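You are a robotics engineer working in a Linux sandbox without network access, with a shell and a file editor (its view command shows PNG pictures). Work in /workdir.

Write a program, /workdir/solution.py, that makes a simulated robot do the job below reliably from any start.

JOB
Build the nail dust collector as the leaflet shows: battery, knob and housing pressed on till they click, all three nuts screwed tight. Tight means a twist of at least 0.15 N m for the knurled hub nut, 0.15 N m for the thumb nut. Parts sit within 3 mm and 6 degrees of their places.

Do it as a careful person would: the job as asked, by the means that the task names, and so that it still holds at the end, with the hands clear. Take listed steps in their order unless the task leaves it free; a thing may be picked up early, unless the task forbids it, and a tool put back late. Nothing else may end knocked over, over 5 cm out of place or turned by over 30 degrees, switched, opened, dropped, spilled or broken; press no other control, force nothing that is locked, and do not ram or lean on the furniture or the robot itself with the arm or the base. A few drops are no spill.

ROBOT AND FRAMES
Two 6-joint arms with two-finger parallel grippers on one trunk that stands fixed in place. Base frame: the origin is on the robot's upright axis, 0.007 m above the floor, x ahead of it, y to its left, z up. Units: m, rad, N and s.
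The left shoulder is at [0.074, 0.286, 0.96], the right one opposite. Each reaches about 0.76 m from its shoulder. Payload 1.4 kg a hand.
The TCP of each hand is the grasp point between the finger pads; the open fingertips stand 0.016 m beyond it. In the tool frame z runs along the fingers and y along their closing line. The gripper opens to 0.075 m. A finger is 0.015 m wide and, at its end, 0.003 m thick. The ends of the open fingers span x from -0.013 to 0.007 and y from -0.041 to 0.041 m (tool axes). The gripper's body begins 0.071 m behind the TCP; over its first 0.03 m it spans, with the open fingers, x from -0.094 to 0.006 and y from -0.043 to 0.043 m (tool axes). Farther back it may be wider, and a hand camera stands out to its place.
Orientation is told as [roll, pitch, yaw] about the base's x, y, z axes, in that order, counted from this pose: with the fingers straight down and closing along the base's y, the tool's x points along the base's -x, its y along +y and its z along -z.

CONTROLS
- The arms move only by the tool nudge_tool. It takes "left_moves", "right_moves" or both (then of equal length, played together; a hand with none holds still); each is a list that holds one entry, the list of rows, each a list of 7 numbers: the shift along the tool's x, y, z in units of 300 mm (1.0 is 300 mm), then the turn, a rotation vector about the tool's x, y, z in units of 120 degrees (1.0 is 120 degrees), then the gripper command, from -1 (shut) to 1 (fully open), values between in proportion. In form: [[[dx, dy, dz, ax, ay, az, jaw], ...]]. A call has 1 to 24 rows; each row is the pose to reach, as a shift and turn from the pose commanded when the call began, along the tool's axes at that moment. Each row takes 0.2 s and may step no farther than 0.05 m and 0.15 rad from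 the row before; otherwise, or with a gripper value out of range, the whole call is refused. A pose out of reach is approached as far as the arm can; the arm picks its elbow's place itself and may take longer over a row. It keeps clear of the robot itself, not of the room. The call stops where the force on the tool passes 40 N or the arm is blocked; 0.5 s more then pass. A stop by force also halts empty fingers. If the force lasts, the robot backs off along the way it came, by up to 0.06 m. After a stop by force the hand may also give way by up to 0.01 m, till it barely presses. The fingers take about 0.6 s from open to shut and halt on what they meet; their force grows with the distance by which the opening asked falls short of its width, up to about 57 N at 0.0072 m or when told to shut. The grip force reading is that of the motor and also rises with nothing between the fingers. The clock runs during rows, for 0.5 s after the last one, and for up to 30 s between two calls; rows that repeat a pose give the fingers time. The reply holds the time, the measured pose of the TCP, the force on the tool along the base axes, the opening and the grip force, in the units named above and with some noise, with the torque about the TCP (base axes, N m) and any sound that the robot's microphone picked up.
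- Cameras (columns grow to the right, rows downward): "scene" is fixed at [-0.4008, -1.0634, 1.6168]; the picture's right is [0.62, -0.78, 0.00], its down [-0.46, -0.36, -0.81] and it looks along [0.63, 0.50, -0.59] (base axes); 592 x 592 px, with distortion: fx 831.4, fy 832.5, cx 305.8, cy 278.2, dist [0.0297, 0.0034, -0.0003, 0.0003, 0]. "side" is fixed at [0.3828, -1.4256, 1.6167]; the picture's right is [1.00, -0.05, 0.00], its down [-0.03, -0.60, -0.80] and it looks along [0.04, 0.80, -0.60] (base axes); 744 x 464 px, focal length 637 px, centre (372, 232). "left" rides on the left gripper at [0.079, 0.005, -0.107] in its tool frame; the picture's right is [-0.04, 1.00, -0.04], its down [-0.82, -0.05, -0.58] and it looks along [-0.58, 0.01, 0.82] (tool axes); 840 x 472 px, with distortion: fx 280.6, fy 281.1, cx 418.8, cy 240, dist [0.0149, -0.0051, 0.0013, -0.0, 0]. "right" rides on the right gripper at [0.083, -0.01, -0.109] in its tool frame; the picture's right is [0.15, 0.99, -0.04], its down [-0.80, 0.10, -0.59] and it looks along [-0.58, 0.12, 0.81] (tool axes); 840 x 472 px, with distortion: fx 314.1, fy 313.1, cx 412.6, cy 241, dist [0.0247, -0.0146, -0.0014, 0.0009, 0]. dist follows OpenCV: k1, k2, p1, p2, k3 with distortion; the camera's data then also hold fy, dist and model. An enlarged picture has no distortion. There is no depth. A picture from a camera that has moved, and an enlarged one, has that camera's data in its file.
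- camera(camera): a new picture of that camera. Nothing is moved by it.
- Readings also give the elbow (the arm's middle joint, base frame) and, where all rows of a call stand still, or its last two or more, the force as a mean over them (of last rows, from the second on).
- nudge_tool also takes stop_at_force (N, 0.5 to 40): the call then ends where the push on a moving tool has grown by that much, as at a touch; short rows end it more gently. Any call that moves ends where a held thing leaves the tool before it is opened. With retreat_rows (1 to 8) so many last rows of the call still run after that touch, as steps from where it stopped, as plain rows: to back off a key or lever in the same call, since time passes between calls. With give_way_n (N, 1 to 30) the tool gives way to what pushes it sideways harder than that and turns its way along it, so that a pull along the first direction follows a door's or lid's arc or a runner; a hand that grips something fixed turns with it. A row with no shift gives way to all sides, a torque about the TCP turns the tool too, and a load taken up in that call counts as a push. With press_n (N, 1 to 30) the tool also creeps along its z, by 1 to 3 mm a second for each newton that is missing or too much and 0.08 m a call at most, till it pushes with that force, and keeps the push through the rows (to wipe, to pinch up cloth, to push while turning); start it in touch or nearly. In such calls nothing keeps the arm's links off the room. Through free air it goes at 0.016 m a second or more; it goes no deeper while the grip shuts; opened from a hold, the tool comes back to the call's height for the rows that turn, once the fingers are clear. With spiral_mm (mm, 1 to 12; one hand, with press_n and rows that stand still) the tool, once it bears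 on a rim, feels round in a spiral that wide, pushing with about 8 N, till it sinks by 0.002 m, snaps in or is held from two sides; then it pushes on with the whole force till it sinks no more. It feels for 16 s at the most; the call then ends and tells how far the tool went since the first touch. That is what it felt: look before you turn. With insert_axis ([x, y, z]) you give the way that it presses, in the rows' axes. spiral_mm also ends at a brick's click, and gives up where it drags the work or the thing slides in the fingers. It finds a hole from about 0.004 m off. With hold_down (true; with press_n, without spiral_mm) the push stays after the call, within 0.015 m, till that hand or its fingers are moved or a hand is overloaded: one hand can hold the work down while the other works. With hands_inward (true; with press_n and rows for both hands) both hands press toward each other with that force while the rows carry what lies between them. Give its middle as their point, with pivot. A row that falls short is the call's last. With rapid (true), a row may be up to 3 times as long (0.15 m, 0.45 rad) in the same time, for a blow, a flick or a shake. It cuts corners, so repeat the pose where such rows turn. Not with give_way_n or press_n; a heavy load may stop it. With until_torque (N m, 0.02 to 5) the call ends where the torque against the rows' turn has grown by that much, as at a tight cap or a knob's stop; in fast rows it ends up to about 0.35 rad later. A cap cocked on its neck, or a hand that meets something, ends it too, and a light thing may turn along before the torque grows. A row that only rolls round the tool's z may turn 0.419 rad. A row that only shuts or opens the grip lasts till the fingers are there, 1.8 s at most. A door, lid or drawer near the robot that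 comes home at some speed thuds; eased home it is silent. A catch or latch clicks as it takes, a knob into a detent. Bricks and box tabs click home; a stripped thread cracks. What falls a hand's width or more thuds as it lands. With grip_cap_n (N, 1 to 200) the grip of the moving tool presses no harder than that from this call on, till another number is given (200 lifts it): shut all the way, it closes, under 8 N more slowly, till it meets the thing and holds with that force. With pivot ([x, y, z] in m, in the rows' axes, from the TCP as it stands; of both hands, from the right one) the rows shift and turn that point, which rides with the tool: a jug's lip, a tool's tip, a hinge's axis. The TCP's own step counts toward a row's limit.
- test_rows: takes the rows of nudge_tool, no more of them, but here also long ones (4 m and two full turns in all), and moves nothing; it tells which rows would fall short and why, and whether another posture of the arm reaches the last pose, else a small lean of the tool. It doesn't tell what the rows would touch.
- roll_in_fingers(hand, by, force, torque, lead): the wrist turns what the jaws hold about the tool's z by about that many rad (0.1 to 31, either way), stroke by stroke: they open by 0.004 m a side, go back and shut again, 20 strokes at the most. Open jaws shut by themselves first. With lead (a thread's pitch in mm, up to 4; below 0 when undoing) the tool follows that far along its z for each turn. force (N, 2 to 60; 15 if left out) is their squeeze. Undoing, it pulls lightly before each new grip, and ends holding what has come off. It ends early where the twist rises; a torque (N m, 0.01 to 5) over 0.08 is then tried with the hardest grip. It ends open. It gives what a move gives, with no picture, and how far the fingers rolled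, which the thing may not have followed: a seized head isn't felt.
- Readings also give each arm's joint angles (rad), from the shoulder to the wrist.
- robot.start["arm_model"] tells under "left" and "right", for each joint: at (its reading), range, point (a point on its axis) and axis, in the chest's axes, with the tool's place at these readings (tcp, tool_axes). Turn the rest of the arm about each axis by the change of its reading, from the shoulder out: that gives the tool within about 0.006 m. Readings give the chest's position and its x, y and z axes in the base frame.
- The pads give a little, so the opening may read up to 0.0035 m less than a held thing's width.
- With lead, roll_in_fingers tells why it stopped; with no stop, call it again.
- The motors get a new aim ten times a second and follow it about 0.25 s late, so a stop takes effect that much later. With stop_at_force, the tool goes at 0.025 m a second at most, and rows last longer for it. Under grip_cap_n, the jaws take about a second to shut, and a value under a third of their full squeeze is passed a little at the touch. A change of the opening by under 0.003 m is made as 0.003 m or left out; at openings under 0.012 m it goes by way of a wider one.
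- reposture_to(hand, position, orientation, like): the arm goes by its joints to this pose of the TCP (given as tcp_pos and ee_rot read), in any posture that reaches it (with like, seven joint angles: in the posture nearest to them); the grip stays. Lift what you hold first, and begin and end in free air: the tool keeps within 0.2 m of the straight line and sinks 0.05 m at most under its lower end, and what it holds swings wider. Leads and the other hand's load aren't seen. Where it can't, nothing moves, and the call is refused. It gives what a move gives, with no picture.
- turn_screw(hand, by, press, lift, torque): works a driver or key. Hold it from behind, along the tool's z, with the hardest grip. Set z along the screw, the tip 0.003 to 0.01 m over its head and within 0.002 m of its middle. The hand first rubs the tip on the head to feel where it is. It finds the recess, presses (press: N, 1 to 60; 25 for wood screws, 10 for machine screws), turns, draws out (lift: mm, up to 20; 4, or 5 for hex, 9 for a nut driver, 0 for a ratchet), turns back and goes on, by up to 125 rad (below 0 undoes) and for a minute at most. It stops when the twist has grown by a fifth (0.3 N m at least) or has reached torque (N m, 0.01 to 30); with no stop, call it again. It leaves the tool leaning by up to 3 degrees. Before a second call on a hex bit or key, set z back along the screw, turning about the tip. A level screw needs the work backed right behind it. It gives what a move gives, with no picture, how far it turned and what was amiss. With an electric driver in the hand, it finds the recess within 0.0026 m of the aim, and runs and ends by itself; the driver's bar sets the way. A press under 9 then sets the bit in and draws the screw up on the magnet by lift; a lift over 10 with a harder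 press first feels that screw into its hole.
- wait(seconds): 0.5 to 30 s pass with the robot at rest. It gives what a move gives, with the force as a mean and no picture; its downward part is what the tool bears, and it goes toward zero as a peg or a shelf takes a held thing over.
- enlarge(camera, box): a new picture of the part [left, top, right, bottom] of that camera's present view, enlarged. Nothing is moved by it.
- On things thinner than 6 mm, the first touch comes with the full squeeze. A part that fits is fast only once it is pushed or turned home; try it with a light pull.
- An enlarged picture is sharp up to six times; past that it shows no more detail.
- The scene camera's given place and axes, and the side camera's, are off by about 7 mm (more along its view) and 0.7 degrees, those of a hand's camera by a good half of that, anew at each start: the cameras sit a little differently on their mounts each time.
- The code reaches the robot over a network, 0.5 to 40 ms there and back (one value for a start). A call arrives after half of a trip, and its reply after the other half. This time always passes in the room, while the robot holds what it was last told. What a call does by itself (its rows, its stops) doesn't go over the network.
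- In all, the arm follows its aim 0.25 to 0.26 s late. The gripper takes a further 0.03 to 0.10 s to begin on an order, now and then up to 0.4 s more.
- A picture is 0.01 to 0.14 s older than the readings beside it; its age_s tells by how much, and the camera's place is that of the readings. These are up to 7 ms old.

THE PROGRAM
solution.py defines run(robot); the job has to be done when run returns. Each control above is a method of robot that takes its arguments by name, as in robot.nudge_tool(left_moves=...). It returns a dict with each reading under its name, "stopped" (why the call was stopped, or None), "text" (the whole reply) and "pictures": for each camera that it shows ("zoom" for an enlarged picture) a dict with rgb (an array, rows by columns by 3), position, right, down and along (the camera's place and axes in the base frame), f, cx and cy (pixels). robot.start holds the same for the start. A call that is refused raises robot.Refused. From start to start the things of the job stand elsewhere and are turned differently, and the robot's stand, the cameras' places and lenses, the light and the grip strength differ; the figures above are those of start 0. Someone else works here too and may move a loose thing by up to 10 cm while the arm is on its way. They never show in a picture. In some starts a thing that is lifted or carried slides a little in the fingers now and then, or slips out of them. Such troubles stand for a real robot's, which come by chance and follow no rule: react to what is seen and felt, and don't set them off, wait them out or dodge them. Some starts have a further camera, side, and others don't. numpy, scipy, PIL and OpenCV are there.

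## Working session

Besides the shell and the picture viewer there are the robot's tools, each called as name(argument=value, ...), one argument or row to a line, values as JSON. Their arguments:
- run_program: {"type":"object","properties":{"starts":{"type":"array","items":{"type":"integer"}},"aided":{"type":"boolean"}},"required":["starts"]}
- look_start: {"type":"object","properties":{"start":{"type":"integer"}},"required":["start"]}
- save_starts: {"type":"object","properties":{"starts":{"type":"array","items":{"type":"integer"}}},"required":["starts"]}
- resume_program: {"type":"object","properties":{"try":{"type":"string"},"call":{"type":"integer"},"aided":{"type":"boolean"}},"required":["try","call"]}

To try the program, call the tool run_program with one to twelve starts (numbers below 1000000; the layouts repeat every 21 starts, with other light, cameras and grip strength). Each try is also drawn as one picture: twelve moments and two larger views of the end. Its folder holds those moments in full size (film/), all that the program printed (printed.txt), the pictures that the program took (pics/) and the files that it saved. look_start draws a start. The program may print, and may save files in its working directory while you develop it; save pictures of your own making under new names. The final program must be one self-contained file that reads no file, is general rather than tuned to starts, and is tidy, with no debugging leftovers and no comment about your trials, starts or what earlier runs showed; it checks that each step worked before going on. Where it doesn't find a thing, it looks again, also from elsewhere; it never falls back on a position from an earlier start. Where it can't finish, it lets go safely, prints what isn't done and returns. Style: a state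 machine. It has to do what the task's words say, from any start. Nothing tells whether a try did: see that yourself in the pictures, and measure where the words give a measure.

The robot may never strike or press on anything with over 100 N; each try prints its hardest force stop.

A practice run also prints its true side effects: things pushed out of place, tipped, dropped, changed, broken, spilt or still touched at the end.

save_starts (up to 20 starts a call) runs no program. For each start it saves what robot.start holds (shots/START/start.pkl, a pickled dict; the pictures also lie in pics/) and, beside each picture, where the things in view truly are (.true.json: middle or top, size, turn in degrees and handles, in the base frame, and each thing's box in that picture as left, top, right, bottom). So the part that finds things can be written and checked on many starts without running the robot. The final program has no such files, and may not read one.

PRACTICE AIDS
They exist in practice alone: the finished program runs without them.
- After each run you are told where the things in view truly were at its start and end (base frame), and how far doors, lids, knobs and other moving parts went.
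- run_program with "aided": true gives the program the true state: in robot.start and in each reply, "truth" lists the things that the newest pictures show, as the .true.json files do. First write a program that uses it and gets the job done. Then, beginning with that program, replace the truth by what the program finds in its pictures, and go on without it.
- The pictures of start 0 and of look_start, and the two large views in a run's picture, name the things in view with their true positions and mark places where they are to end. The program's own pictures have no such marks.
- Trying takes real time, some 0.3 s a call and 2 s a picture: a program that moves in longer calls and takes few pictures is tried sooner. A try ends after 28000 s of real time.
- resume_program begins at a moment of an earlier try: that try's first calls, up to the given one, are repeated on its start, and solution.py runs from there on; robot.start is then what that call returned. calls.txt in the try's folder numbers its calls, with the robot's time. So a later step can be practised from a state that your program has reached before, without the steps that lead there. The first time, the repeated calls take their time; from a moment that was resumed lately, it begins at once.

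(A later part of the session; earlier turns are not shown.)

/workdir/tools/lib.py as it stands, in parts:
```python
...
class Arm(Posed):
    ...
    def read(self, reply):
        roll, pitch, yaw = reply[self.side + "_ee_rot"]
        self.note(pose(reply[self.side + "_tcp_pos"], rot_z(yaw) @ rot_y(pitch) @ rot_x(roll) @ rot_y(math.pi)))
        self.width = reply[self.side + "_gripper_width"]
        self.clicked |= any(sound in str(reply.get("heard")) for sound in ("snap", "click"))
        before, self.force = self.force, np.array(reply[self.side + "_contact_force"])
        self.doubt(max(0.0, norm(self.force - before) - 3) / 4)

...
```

run_program(
  starts=[128,130,132,139],
  aided=true,
)

```text
start 128: the program ran to its end; ended at 98 s after 108 calls; force stops 1, the hardest at 50 N; side effects: none; picture: runs/015_start128/film.png
truly, at the start (base frame, m): collector chassis middle [0.498, -0.21, 0.764], turned -99.0 degrees; fan damper middle [0.379, -0.095, 0.749], turned 70.0 degrees; fan damper middle [0.344, -0.218, 0.749], turned 175.0 degrees; fan damper middle [0.356, 0.141, 0.749], turned 153.0 degrees; fan damper middle [0.346, -0.034, 0.756], turned 99.0 degrees; fan motor middle [0.42, 0.026, 0.774], turned -180.0 degrees; impeller middle [0.584, -0.043, 0.76], turned 90.0 degrees; pleated filter middle [0.484, -0.396, 0.764], turned 74.0 degrees; top grille middle [0.469, -0.62, 0.76], turned -144.0 degrees; battery pack middle [0.238, -0.509, 0.764], turned 169.0 degrees; speed knob middle [0.312, -0.255, 0.751], turned 59.0 degrees; knurled hub nut middle [0.291, -0.417, 0.757], turned -159.0 degrees; fan housing middle [0.588, 0.146, 0.794], turned -100.0 degrees; thumb nut middle [0.385, -0.235, 0.749], turned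 51.0 degrees; thumb nut middle [0.312, -0.655, 0.749], turned -85.0 degrees; fan board middle [0.52, 0.069, 0.747], turned -101.0 degrees
truly, at the end (base frame, m): collector chassis middle [0.498, -0.21, 0.764], turned -99.0 degrees; fan damper middle [0.379, -0.095, 0.749], turned 70.0 degrees; fan damper middle [0.343, -0.217, 0.749], turned 174.0 degrees; fan damper middle [0.356, 0.141, 0.749], turned 153.0 degrees; fan damper middle [0.346, -0.034, 0.756], turned 99.0 degrees; fan motor middle [0.42, 0.026, 0.774], turned -180.0 degrees; impeller middle [0.584, -0.043, 0.76], turned 90.0 degrees; pleated filter middle [0.483, -0.396, 0.764], turned 74.0 degrees; top grille middle [0.469, -0.62, 0.76], turned -144.0 degrees; battery pack middle [0.237, -0.509, 0.764], turned 169.0 degrees; speed knob middle [0.454, -0.268, 0.783], turned 81.0 degrees; knurled hub nut middle [0.29, -0.417, 0.757], turned -159.0 degrees; fan housing middle [0.588, 0.146, 0.794], turned -100.0 degrees; thumb nut middle [0.356, -0.228, 0.749], turned 15.0 degrees; thumb nut middle [0.312, -0.655, 0.749], turned -85.0 degrees; filter board middle [0.418, -0.472, 0.747], turned -101.0 degrees
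CHOOSE: no battery is in sight and in reach
CHOOSE: no battery is in sight and in reach
CHOOSE: no battery is in sight and in reach
CHOOSE: no battery is in sight and in reach
RECOVER: the right arm was stopped: stopped in row 2 (right hand): the force on the tool passed its limit at 50 N (the readings are from after the stop); the commanded pose is now the measured one
CHOOSE: no battery is in sight and in reach
CHOOSE: no battery is in sight and in reach
CHOOSE: no battery is in sight and in reach
CHOOSE: no battery is in sight and in reach
Not done: battery pressed on till it clicks; damper put in place; damper put in place; damper put in place; damper put in place; motor put in place; impeller put in place; hub nut screwed tight; housing put in place; grille used crosswise to press the housing home; filter put in place; grille put in place; thumb nut screwed tight; thumb nut screwed tight.

start 130: the program ran to its end; ended at 111 s after 124 calls; force stops 0; side effects: none; picture: runs/015_start130/film.png
truly, at the start (base frame, m): collector chassis middle [0.467, -0.175, 0.754], turned -81.0 degrees; fan damper middle [0.348, -0.048, 0.748], turned -39.0 degrees; fan damper middle [0.272, 0.083, 0.748], turned -9.0 degrees; fan damper middle [0.321, 0.247, 0.739], turned 123.0 degrees; fan damper middle [0.28, -0.001, 0.748], turned 99.0 degrees; fan motor middle [0.305, -0.166, 0.756], turned -120.0 degrees; impeller middle [0.502, 0.009, 0.751], turned 10.0 degrees; pleated filter middle [0.524, -0.373, 0.754], turned 6.0 degrees; top grille middle [0.567, -0.52, 0.751], turned -70.0 degrees; battery pack middle [0.439, -0.394, 0.758], turned -72.0 degrees; speed knob middle [0.294, -0.464, 0.741], turned -3.0 degrees; knurled hub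 nut middle [0.363, -0.294, 0.74], turned 122.0 degrees; fan housing middle [0.508, 0.148, 0.784], turned 25.0 degrees; thumb nut middle [0.397, -0.666, 0.74], turned 132.0 degrees; thumb nut middle [0.528, -0.653, 0.74], turned 153.0 degrees; fan board middle [0.408, 0.078, 0.738], turned -82.0 degrees
truly, at the end (base frame, m): collector chassis middle [0.467, -0.175, 0.754], turned -81.0 degrees; fan damper middle [0.348, -0.048, 0.748], turned -39.0 degrees; fan damper middle [0.272, 0.083, 0.748], turned -9.0 degrees; fan damper middle [0.321, 0.247, 0.739], turned 123.0 degrees; fan damper middle [0.28, -0.001, 0.748], turned 99.0 degrees; fan motor middle [0.305, -0.166, 0.756], turned -120.0 degrees; impeller middle [0.502, 0.009, 0.751], turned 10.0 degrees; pleated filter middle [0.524, -0.373, 0.754], turned 6.0 degrees; top grille middle [0.567, -0.52, 0.751], turned -70.0 degrees; battery pack middle [0.439, -0.394, 0.758], turned -72.0 degrees; speed knob middle [0.444, -0.243, 0.773], turned 36.0 degrees; knurled hub nut middle [0.363, -0.294, 0.74], turned 122.0 degrees; fan housing middle [0.508, 0.148, 0.784], turned 25.0 degrees; thumb nut middle [0.397, -0.666, 0.74], turned 132.0 degrees; thumb nut middle [0.528, -0.653, 0.74], turned 153.0 degrees; filter board middle [0.481, -0.458, 0.738], turned -76.0 degrees
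CHOOSE: no battery is in sight and in reach
CHOOSE: no battery is in sight and in reach
CHOOSE: no battery is in sight and in reach
CHOOSE: no battery is in sight and in reach
CHOOSE: no battery is in sight and in reach
CHOOSE: no battery is in sight and in reach
CHOOSE: no battery is in sight and in reach
CHOOSE: no battery is in sight and in reach
CHOOSE: no battery is in sight and in reach
FINISH: the right arm has no clear path
Not done: battery pressed on till it clicks; damper put in place; damper put in place; damper put in place; damper put in place; motor put in place; impeller put in place; hub nut screwed tight; housing put in place; grille used crosswise to press the housing home; filter put in place; grille put in place; thumb nut screwed tight; thumb nut screwed tight.

start 132: the program ran to its end; ended at 123 s after 138 calls; force stops 0; side effects: none; picture: runs/015_start132/film.png
truly, at the start (base frame, m): collector chassis middle [0.532, -0.125, 0.77], turned -98.0 degrees; fan damper middle [0.38, 0.163, 0.755], turned 85.0 degrees; fan damper middle [0.384, -0.053, 0.755], turned -6.0 degrees; fan damper middle [0.374, 0.051, 0.755], turned -103.0 degrees; fan damper middle [0.521, 0.157, 0.762], turned 175.0 degrees; fan motor middle [0.525, 0.05, 0.779], turned -22.0 degrees; impeller middle [0.639, 0.056, 0.766], turned -129.0 degrees; pleated filter middle [0.59, -0.342, 0.769], turned 145.0 degrees; top grille middle [0.534, -0.486, 0.766], turned 111.0 degrees; battery pack middle [0.373, -0.342, 0.773], turned 171.0 degrees; speed knob middle [0.401, -0.121, 0.757], turned -21.0 degrees; knurled hub nut middle [0.405, -0.585, 0.755], turned 179.0 degrees; fan housing middle [0.684, 0.187, 0.799], turned -161.0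 degrees; thumb nut middle [0.455, -0.37, 0.763], turned -72.0 degrees; thumb nut middle [0.428, -0.204, 0.756], turned -178.0 degrees; filter board middle [0.512, -0.393, 0.753], turned -94.0 degrees
truly, at the end (base frame, m): collector chassis middle [0.532, -0.125, 0.77], turned -98.0 degrees; fan damper middle [0.38, 0.163, 0.755], turned 85.0 degrees; fan damper middle [0.384, -0.053, 0.755], turned -6.0 degrees; fan damper middle [0.374, 0.051, 0.755], turned -103.0 degrees; fan damper middle [0.521, 0.157, 0.762], turned 175.0 degrees; fan motor middle [0.525, 0.05, 0.779], turned -22.0 degrees; impeller middle [0.639, 0.056, 0.766], turned -129.0 degrees; pleated filter middle [0.59, -0.342, 0.769], turned 145.0 degrees; top grille middle [0.534, -0.486, 0.766], turned 111.0 degrees; battery pack middle [0.373, -0.342, 0.773], turned 171.0 degrees; speed knob middle [0.49, -0.183, 0.789], turned -10.0 degrees; knurled hub nut middle [0.405, -0.585, 0.755], turned 179.0 degrees; fan housing middle [0.684, 0.187, 0.799], turned -161.0 degrees; thumb nut middle [0.455, -0.37, 0.763], turned -72.0 degrees; thumb nut middle [0.428, -0.204, 0.756], turned -178.0 degrees; filter board middle [0.512, -0.393, 0.753], turned -94.0 degrees
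INSERT: the knob did not go into its seat
CHOOSE: no battery is in sight and in reach
CHOOSE: no battery is in sight and in reach
CHOOSE: no battery is in sight and in reach
CHOOSE: no battery is in sight and in reach
CHOOSE: no battery is in sight and in reach
CHOOSE: no battery is in sight and in reach
CHOOSE: no battery is in sight and in reach
CHOOSE: no battery is in sight and in reach
CHOOSE: no battery is in sight and in reach
Not done: battery pressed on till it clicks; damper put in place; damper put in place; damper put in place; damper put in place; motor put in place; impeller put in place; hub nut screwed tight; housing put in place; grille used crosswise to press the housing home; filter put in place; grille put in place; thumb nut screwed tight; thumb nut screwed tight.

start 139: the program ran to its end; ended at 108 s after 112 calls; force stops 0; side effects: none; picture: runs/015_start139/film.png
truly, at the start (base frame, m): collector chassis middle [0.508, -0.253, 0.755], turned -107.0 degrees; fan damper middle [0.368, 0.06, 0.738], turned 116.0 degrees; fan damper middle [0.342, -0.009, 0.738], turned -50.0 degrees; fan damper middle [0.35, -0.184, 0.738], turned 46.0 degrees; fan damper middle [0.35, -0.224, 0.738], turned 171.0 degrees; fan motor middle [0.491, -0.029, 0.765], turned -114.0 degrees; impeller middle [0.605, -0.054, 0.75], turned 140.0 degrees; pleated filter middle [0.465, -0.452, 0.754], turned 92.0 degrees; top grille middle [0.517, -0.614, 0.75], turned 58.0 degrees; battery pack middle [0.37, -0.449, 0.758], turned -41.0 degrees; speed knob middle [0.293, -0.494, 0.749], turned -56.0 degrees; knurled hub nut middle [0.259, -0.508, 0.739], turned -141.0 degrees; fan housing middle [0.6, 0.081, 0.787], turned 77.0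 degrees; thumb nut middle [0.381, -0.251, 0.739], turned 160.0 degrees; thumb nut middle [0.313, -0.578, 0.748], turned 22.0 degrees; filter board middle [0.425, -0.535, 0.737], turned -89.0 degrees
truly, at the end (base frame, m): collector chassis middle [0.508, -0.253, 0.755], turned -107.0 degrees; fan damper middle [0.368, 0.06, 0.738], turned 116.0 degrees; fan damper middle [0.342, -0.009, 0.738], turned -50.0 degrees; fan damper middle [0.35, -0.184, 0.738], turned 46.0 degrees; fan damper middle [0.35, -0.224, 0.738], turned 171.0 degrees; fan motor middle [0.491, -0.029, 0.765], turned -114.0 degrees; impeller middle [0.605, -0.054, 0.75], turned 140.0 degrees; pleated filter middle [0.465, -0.452, 0.754], turned 92.0 degrees; top grille middle [0.517, -0.614, 0.75], turned 58.0 degrees; battery pack middle [0.37, -0.449, 0.758], turned -42.0 degrees; speed knob middle [0.452, -0.309, 0.776], turned -27.0 degrees; knurled hub nut middle [0.259, -0.508, 0.739], turned -141.0 degrees; fan housing middle [0.6, 0.081, 0.787], turned 77.0 degrees; thumb nut middle [0.381, -0.251, 0.739], turned 160.0 degrees; thumb nut middle [0.313, -0.578, 0.748], turned 22.0 degrees; filter board middle [0.425, -0.535, 0.737], turned -89.0 degrees
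CHOOSE: no battery is in sight and in reach
CHOOSE: no battery is in sight and in reach
CHOOSE: no battery is in sight and in reach
CHOOSE: no battery is in sight and in reach
CHOOSE: no battery is in sight and in reach
CHOOSE: no battery is in sight and in reach
CHOOSE: no battery is in sight and in reach
CHOOSE: no battery is in sight and in reach
CHOOSE: no battery is in sight and in reach
Not done: battery pressed on till it clicks; damper put in place; damper put in place; damper put in place; damper put in place; motor put in place; impeller put in place; hub nut screwed tight; housing put in place; grille used crosswise to press the housing home; filter put in place; grille put in place; thumb nut screwed tight; thumb nut screwed tight.
```

```bash
cd /workdir; cat > sm <<'EOF'
#!/usr/bin/env python3
"""sm RUN : one line of states per try, and the setbacks"""
import sys,glob,re
for d in sorted(glob.glob(f'/workdir/runs/{sys.argv[1]}*'),key=lambda d:int(re.findall(r'start(\d+)',d)[0])):
    L=open(d+'/my.txt').read().split('\n'); out=[]; S=[]; last=''
    for l in L:
        if 'STATE carry' in l: w=l.split(' cost')[0].split(); out.append(w[-2][:3]+w[-1][0].upper()+('' if ' seat ' in l else '~'))
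        if 'SETBACK' in l: out.append('!'); S.append('   '+l[:150].replace('SETBACK ',''))
        if 'cpu' in l: last=l.split('scale')[1]
    st=int(re.findall(r'start(\d+)',d)[0])
    print(d.split('/')[-1],'L%d'%(st%21),L[-2][:40],last,' '.join(out))
    if S: print('\n'.join(S[:int(sys.argv[2]) if len(sys.argv)>2 else 5]))
EOF
chmod +x sm; ./sm 015
```

```text
015_start128 L2 [108 p52 98s] END 1 15  2.848 cpu 18 real 158 knoR ! ! ! ! ! ! ! ! !
   [79 p52 58s] choose no battery is in sight and in reach
   [82 p52 62s] choose no battery is in sight and in reach
   [85 p52 65s] choose no battery is in sight and in reach
   [88 p52 70s] choose no battery is in sight and in reach
   [91 p52 73s] recover the right arm was stopped: stopped in row 2 (right hand): the force on the tool passed its limit at 50 N (the readings ar
015_start130 L4 [124 p67 111s] END 1 15  2.141 cpu 34 real 185 knoR ! ! ! ! ! ! ! ! ! !
   [99 p67 71s] choose no battery is in sight and in reach
   [102 p67 76s] choose no battery is in sight and in reach
   [105 p67 80s] choose no battery is in sight and in reach
   [108 p67 85s] choose no battery is in sight and in reach
   [111 p67 90s] choose no battery is in sight and in reach
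015_start132 L6 [138 p67 123s] END 1 15  2.090 cpu 24 real 190 knoR ! knoR ! ! ! ! ! ! ! ! !
   [70 p49 55s] insert the knob did not go into its seat
   [110 p67 82s] choose no battery is in sight and in reach
   [113 p67 86s] choose no battery is in sight and in reach
   [116 p67 90s] choose no battery is in sight and in reach
   [119 p67 94s] choose no battery is in sight and in reach
015_start139 L13 [112 p52 108s] END 1 15  3.160 cpu 23 real 149 knoR ! ! ! ! ! ! ! ! !
   [83 p52 65s] choose no battery is in sight and in reach
   [86 p52 69s] choose no battery is in sight and in reach
   [89 p52 73s] choose no battery is in sight and in reach
   [92 p52 77s] choose no battery is in sight and in reach
   [95 p52 80s] choose no battery is in sight and in reach
```

```bash
cd /workdir && wc -l src/*.py exp/dev.py && cat src/00_geometry.py src/10_arm.py src/20_shape.py src/22_hand.py
```

```text
   120 src/00_geometry.py
    43 src/10_arm.py
   152 src/20_shape.py
    27 src/22_hand.py
   117 src/25_parts.py
   224 src/30_vision.py
   102 src/40_belief.py
   127 src/45_motion.py
   144 src/50_kit.py
   142 src/55_world.py
   162 src/57_scout.py
   294 src/60_plan.py
   211 src/70_hands.py
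   249 src/80_job.py
    76 exp/dev.py
  2190 total
"""Builds the nail dust collector with two soft arms and their hand cameras."""
import collections
import enum
import functools
import itertools
import math

import cv2
import numpy as np
from scipy import ndimage, optimize

MM = 1e-3
DEG = math.pi / 180
UP = np.array([0.0, 0.0, 1.0])


# ---------------------------------------------------------------- geometry

def rot_x(a):
    c, s = math.cos(a), math.sin(a)
    return np.array([[1, 0, 0], [0, c, -s], [0, s, c]])


def rot_y(a):
    c, s = math.cos(a), math.sin(a)
    return np.array([[c, 0, s], [0, 1, 0], [-s, 0, c]])


def rot_z(a):
    c, s = math.cos(a), math.sin(a)
    return np.array([[c, -s, 0], [s, c, 0], [0, 0, 1]])


def rot_exp(w):
    return cv2.Rodrigues(np.array(w, float))[0]


def rot_log(R):
    w = 0.5 * np.array([R[2, 1] - R[1, 2], R[0, 2] - R[2, 0], R[1, 0] - R[0, 1]])
    s, c = math.sqrt(w @ w), (R[0, 0] + R[1, 1] + R[2, 2] - 1) / 2
    if s < 1e-4:
        return w if c > 0 else cv2.Rodrigues(np.array(R, float))[0].ravel()
    return w * (math.atan2(s, c) / s)


def pose(p=(0, 0, 0), R=None):
    T = np.eye(4)
    T[:3, 3] = p
    if R is not None:
        T[:3, :3] = R
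    return T


def inv(T):
    return pose(-T[:3, :3].T @ T[:3, 3], T[:3, :3].T)


def apply(T, points):
    return np.asarray(points, float) @ T[:3, :3].T + T[:3, 3]


def shifted(T, d):
    return T + (pose(d) - np.eye(4))


def raised(T, dz):
    return shifted(T, UP * dz)


def nudged(T, d):
    """T shifted by d[:3] and turned about its own origin by d[3:], both in the outer frame's axes."""
    R = rot_exp(d[3:6]) @ T[:3, :3]
    return pose(T[:3, 3] + d[:3], 1.5 * R - 0.5 * R @ R.T @ R)


def gap(A, B):
    """The d for which nudged(B, d) is A."""
    return np.concatenate([A[:3, 3] - B[:3, 3], rot_log(A[:3, :3] @ B[:3, :3].T)])


def norm(v):
    return math.sqrt(np.dot(v, v))


def unit(v):
    v = np.asarray(v, float)
    return v / np.maximum(np.linalg.norm(v, axis=-1, keepdims=True), 1e-12)


def wrap(a, period=2 * math.pi):
    return (a + period / 2) % period - period / 2


def heading(v):
    return math.atan2(v[1], v[0])


def lean(T):
    return math.acos(min(1.0, max(-1.0, T[2, 2])))


def hand_axes(yaw, tilt):
    """Tool axes: fingers down, then tilted ahead (away from the camera's side) and turned about the vertical."""
    return rot_z(yaw) @ rot_y(math.pi - tilt)


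def twice(R):
    return np.kron(np.eye(2), R)


def lever(r):
    """Carries a nudge over to a point at r from its origin."""
    L = np.eye(6)
    L[:3, 3:] = np.cross(r, np.eye(3))
    return L


def spread(shift, turn):
    """Six standard deviations, from one or three in mm and one or three in degrees."""
    return np.concatenate([np.ones(3) * shift * MM, np.ones(3) * turn * DEG])


# ---------------------------------------------------------------- arm kinematics

SHOULDER_OUT, UPPER_ARM, FOREARM, ELBOW_CRANK, WRIST_LINK = 0.02, 0.264, 0.25224, 0.24017, 0.074
WRIST_TO_TCP = np.array([0.044, 0.0, 0.1663])
JOINT_LOW = np.array([-2.58, -1.53, 0.40, -1.53, -1.53, -2.05])
JOINT_HIGH = np.array([2.58, 2.05, 3.05, 1.53, 1.53, 2.05])


def forward(base, q):
    """Tool pose, and a point and the axis of every joint."""
    R1 = rot_z(q[0])
    R2 = R1 @ rot_y(q[1])
    R3 = R1 @ rot_y(q[1] + q[2] - ELBOW_CRANK)
    R4 = R1 @ rot_y(q[1] + q[2] + q[3])
    R6 = R4 @ rot_x(q[4]) @ rot_z(q[5])
    p2 = base + R1[:, 0] * SHOULDER_OUT
    p3 = p2 + R2[:, 2] * UPPER_ARM
    p4 = p3 + R3[:, 2] * FOREARM
    p5 = p4 + R4[:, 2] * WRIST_LINK
    axes = np.array([UP, R1[:, 1], R1[:, 1], R1[:, 1], R4[:, 0], R6[:, 2]])
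    return pose(p5 + R6 @ WRIST_TO_TCP, R6), np.array([base, p2, p3, p4, p5, p5]), axes


def inverse(base, T):
    """Joint angles for one tool pose or many. Out of reach the elbow comes out straight, which is past its limit."""
    R = T[..., :3, :3]
    x, y, height = np.moveaxis(T[..., :3, 3] - R @ WRIST_TO_TCP - base, -1, 0)
    swing = np.arctan2(y, x)
    c, s = np.cos(swing)[..., None], np.sin(swing)[..., None]
    ahead, aside = c * R[..., 0, :] + s * R[..., 1, :], c * R[..., 1, :] - s * R[..., 0, :]
    pitch = np.arctan2(ahead[..., 2], R[..., 2, 2]) % (2 * math.pi)
    r, z = np.hypot(x, y) - SHOULDER_OUT - WRIST_LINK * np.sin(pitch), height - WRIST_LINK * np.cos(pitch)
    bend = np.arccos(np.clip((r * r + z * z - UPPER_ARM ** 2 - FOREARM ** 2) / (2 * UPPER_ARM * FOREARM), -1, 1))
    shoulder = np.arctan2(r, z) - np.arctan2(FOREARM * np.sin(bend), UPPER_ARM + FOREARM * np.cos(bend))
    elbow = bend + ELBOW_CRANK
    return np.stack([swing, shoulder, elbow, pitch - shoulder - elbow,
                     -np.arcsin(np.clip(aside[..., 2], -1, 1)), np.arctan2(aside[..., 0], aside[..., 1])], -1)


def leeway(q):
    return np.minimum(q - JOINT_LOW, JOINT_HIGH - q).min(-1)

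# ---------------------------------------------------------------- shapes made of convex solids

BLACK, SLATE, GREY, WHITE, STEEL, BLUE, PINK, GREEN, BRASS, PAPER, HOLE, CREASE = range(12)


class Shape:
    """Convex solids with sample points on their edges. It is described in mm and kept in m."""

    def __init__(self, spacing, creases=True):
        self.spacing, self.creases = spacing, creases
        self.solids, self.samples = [], []

    def _edge(self, a, b, n1, n2, radius, material, side=0, owner=None):
        count = max(1, int(norm(b - a) / self.spacing + 0.37))
        owner = len(self.solids) if owner is None else owner
        for t in (np.arange(count) + 0.5) / count:
            self.samples.append([*(a + (b - a) * t), *unit(b - a), *n1, *n2, radius, side, material, owner])

    @staticmethod
    def _faces(low, high):
        """Outward normals of the sides, the bottom and the top between two rings, and a point of each."""
        sides = np.cross(np.roll(low + high, -1, 0) - low - high, np.roll(high - low, -1, 0) + high - low)
        normals = unit(np.vstack([sides] + [np.cross(r[1] - r[0], r[2] - r[1]) for r in (low, high)]))
        points = np.vstack([(np.roll(low + high, -1, 0) + low + high) / 4, low.mean(0), high.mean(0)])
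        normals *= np.sign(np.sum(normals * (points - (low + high).mean(0) / 2), 1))[:, None]
        return normals, points

    def _solid(self, low, high, material, grow=0.0):
        normals, points = self._faces(low, high)
        corners = np.vstack([low, high])
        corners = corners + grow * np.sign(corners - corners.mean(0))
        self.solids.append((normals, np.sum(normals * points, 1) + grow, material, corners))

    def prism(self, low, high, material, radius=0.0, edges="xyz"):
        """Edges: x and y name alternate edges of both rings, t those of the top ring, z those between the rings."""
        low, high = np.array(low, float), np.array(high, float)
        n, _ = self._faces(low, high)
        count = len(low)
        for i in range(count):
            j = (i + 1) % count
            if "xy"[i % 2] in edges:
                self._edge(low[i], low[j], n[i], n[-2], radius, material)
            if "xy"[i % 2] in edges or "t" in edges:
                self._edge(high[i], high[j], n[i], n[-1], radius, material)
            if "z" in edges:
                self._edge(low[j], high[j], n[i], n[j], radius, material)
        self._solid(low, high, material, radius)

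    def box(self, x, y, z, material, radius=0.0, edges="xyz", place=np.eye(4)):
        (x0, x1), (y0, y1), (z0, z1) = [(min(s) + radius, max(s) - radius) for s in (x, y, z)]
        rings = [apply(place, [(x0, y0, h), (x1, y0, h), (x1, y1, h), (x0, y1, h)]) for h in (z0, z1)]
        self.prism(*rings, material, radius, edges)

    def _rim(self, centre, radius, flat, outward, material, bevel=0.0, owner=None):
        count = max(12, int(2 * math.pi * radius / self.spacing + 0.37))
        for a in np.arange(count) * 2 * math.pi / count:
            R = rot_z(a)
            p = np.array(centre, float) + R[:, 0] * (radius - bevel) - UP * flat * bevel
            self._edge(p - R[:, 1] * 0.01, p + R[:, 1] * 0.01, UP * flat, R @ outward, bevel, material, owner=owner)

    def cylinder(self, x, y, z, radius, material, top_radius=None, edges="btz", bevel=0.0):
        """Edges: b names the bottom rim, t the top rim, z the sides."""
        top_radius = top_radius or radius
        outward = unit([z[1] - z[0], 0, radius - top_radius])
        if "b" in edges:
            self._rim((x, y, z[0]), radius, -1, outward, material, bevel)
        if "t" in edges:
            self._rim((x, y, z[1]), top_radius, 1, outward, material, bevel)
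        if "z" in edges:
            for side in (-1, 1):
                self._edge(np.array([x, y, z[0] + bevel]), np.array([x, y, z[1] - bevel]), UP, UP, radius, material, side)
        ring = np.array([rot_z(a)[:, 0] for a in np.arange(14) * math.pi / 7])
        self._solid(ring * radius + (x, y, z[0]), ring * top_radius + (x, y, z[1]), material)

    def pin(self, x, y, z):
        self.cylinder(x, y, (z[0], z[1] - 2), 3, STEEL, edges="z")
        self.cylinder(x, y, (z[1] - 2, z[1]), 3, STEEL, 1.7, edges="t")

    def hole(self, x, y, z, radius, facing=1, material=HOLE):
        self._rim((x, y, z), radius, facing, np.array([1.0, 0, 0]), material, owner=-1)

    def patch(self, x, y, z, material, place=np.eye(4)):
        """A rectangle drawn on a face that looks along z."""
        ring = apply(place, [(x[0], y[0], z), (x[1], y[0], z), (x[1], y[1], z), (x[0], y[1], z)])
        for a, b in zip(ring, np.roll(ring, -1, 0)):
            self._edge(a, b, place[:3, 2], unit((a + b) / 2 - ring.mean(0)), 0.0, material, owner=-1)

    def done(self):
        s = np.array(self.samples).reshape(-1, 16)
        s = s[np.random.default_rng(0).permutation(len(s))]
        self.anchor, self.tangent, self.n1, self.n2 = s[:, 0:3] * MM, s[:, 3:6], s[:, 6:9], s[:, 9:12]
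        self.radius, self.side = s[:, 12] * MM, s[:, 13]
        self.material, self.owner = s[:, 14].astype(int), s[:, 15].astype(int)
        self.normals = np.vstack([solid[0] for solid in self.solids])
        self.offsets = np.concatenate([solid[1] for solid in self.solids]) * MM
        self.first = np.cumsum([0] + [len(solid[1]) for solid in self.solids[:-1]])
        self.materials = np.array([solid[2] for solid in self.solids])
        self.corners = np.vstack([solid[3] for solid in self.solids]) * MM
        self.low, self.high = self.corners.min(0), self.corners.max(0)
        self.middle = (self.low + self.high) / 2
        self.extent = np.linalg.norm(self.corners - self.middle, axis=1).max()
        self.probes = np.vstack([self.corners, self.anchor[:200]])
        return self

    def hits(self, eye, points):
        """For each solid and ray from the eye, where the ray enters: 1 is at its point, inf is a miss."""
        along = (self.normals @ (points - eye).T).astype(np.float32)
        along[np.abs(along) < 1e-9] = 1e-9
        t = (self.offsets - self.normals @ eye).astype(np.float32)[:, None] / along
        inward, outward = np.where(along < 0, t, -np.inf), np.where(along > 0, t, np.inf)
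        spans = list(zip(self.first, [*self.first[1:], None]))
        enter = np.array([inward[a:b].max(0) for a, b in spans])
        leave = np.array([outward[a:b].min(0) for a, b in spans])
        return np.where((enter < leave) & (enter > 0), enter, np.inf)

    def distance(self, points):
        """How far at least the points are from the shape; below zero inside it."""
        beyond = points @ self.normals.T - self.offsets
        return np.maximum.reduceat(beyond, self.first, axis=1).min(1)

    def outline(self, eye):
        """Edge points as seen from the eye: places, directions across the edge, materials, and which are in view."""
        ray = eye - self.anchor
        across = np.cross(self.tangent, ray)
        clear = np.linalg.norm(across, axis=1)
        across, ray = unit(across), unit(ray)
        f1, f2 = np.sum(self.n1 * ray, 1), np.sum(self.n2 * ray, 1)
        drawn, smooth = self.owner < 0, self.side != 0
        outward = np.where(drawn[:, None], self.n2, self.n1 + self.n2)
        across *= np.where(smooth, self.side, np.sign(np.sum(across * outward, 1) + 1e-9))[:, None]
        crease = ~drawn & ~smooth & (f1 > 0.15) & (f2 > 0.15) & (self.radius < 1.1 * MM)
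        shown = np.where(drawn, f1 > 0.2, np.where(smooth, clear > 2.5 * self.radius, (f1 * f2 < 0) | crease))
        grazing = np.minimum(self.radius / np.maximum(clear, 1e-9), 0.9)[:, None]
        toward = unit(ray - self.tangent * np.sum(ray * self.tangent, 1)[:, None])
        points = self.anchor + self.radius[:, None] * np.where(
            crease[:, None], unit(outward), across * np.sqrt(1 - grazing ** 2) + toward * grazing)
        return points, across, np.where(crease, CREASE, self.material), shown


def separation(a, b, limit):
    """About how far apart two bodies (shape, scale, pose) are, up to the limit."""
    for (shape, scale, T), (other, other_scale, other_T) in ((a, b), (b, a)):
        relative = inv(T) @ other_T
        if norm(apply(relative, other.middle * other_scale) - shape.middle * scale) > (
                shape.extent * scale + other.extent * other_scale + limit):
            break
        points = apply(relative, other.probes * other_scale) / scale
        points = points[np.all((points > shape.low - abs(limit)) & (points < shape.high + abs(limit)), 1)]
        if len(points):
            limit = min(limit, shape.distance(points).min() * scale)
    return limit


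# ---------------------------------------------------------------- the hand, in mm in the tool frame

# Sections of a finger: z, front x, back x, and its inner and outer face counted from the opening.
FINGER = [(16.2, 6.3, -2.6, 0.6, 1.9), (14.7, 7.0, -5.5, 0.0, 2.8), (-10.5, 6.5, -27.7, 0.6, 7.6),
          (-16.5, 6.9, -33.0, 1.1, 9.5), (-47.2, 6.9, -66.0, 3.5, 22.4), (-53.6, 8.3, -87.7, 2.7, 23.7)]
PINCH = np.array([0.0, 0.0, 10 * MM])
FULL_OPENING = 0.075


@functools.lru_cache(maxsize=None)
def hand_shape(opening, body=True, tips=True, fine=False):
    s = Shape(1.0, creases=False)
    for k in (-1, 1):
        rings = [[(x, k * (opening / 2 + y), z) for x, y in ((f, i), (f, o), (b, i + 0.6 * (o - i)), (b, i))]
                 for z, f, b, i, o in FINGER[0 if tips else 3:]]
        for j, (low, high) in enumerate(zip(rings[1:], rings)):
            s.spacing = (1.2 if j else 0.25) if fine else 12
            s.prism(low, high, BLACK, edges="z" if j else "zt")
    if body:
        s.spacing = 30
        s.box((-94, 8), (-62, 62), (-101, -60), BLACK)
        s.box((-78, -10), (-34, 34), (-200, -101), BLACK)
        s.box((-10, 80), (-8, 8), (-125, -100), BLACK, edges="x")
        s.box((-16, 16), (-20, 20), (-16, 16), BLACK, place=pose((81, 0, -108), rot_y(-35 * DEG)))
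    return s.done()
```

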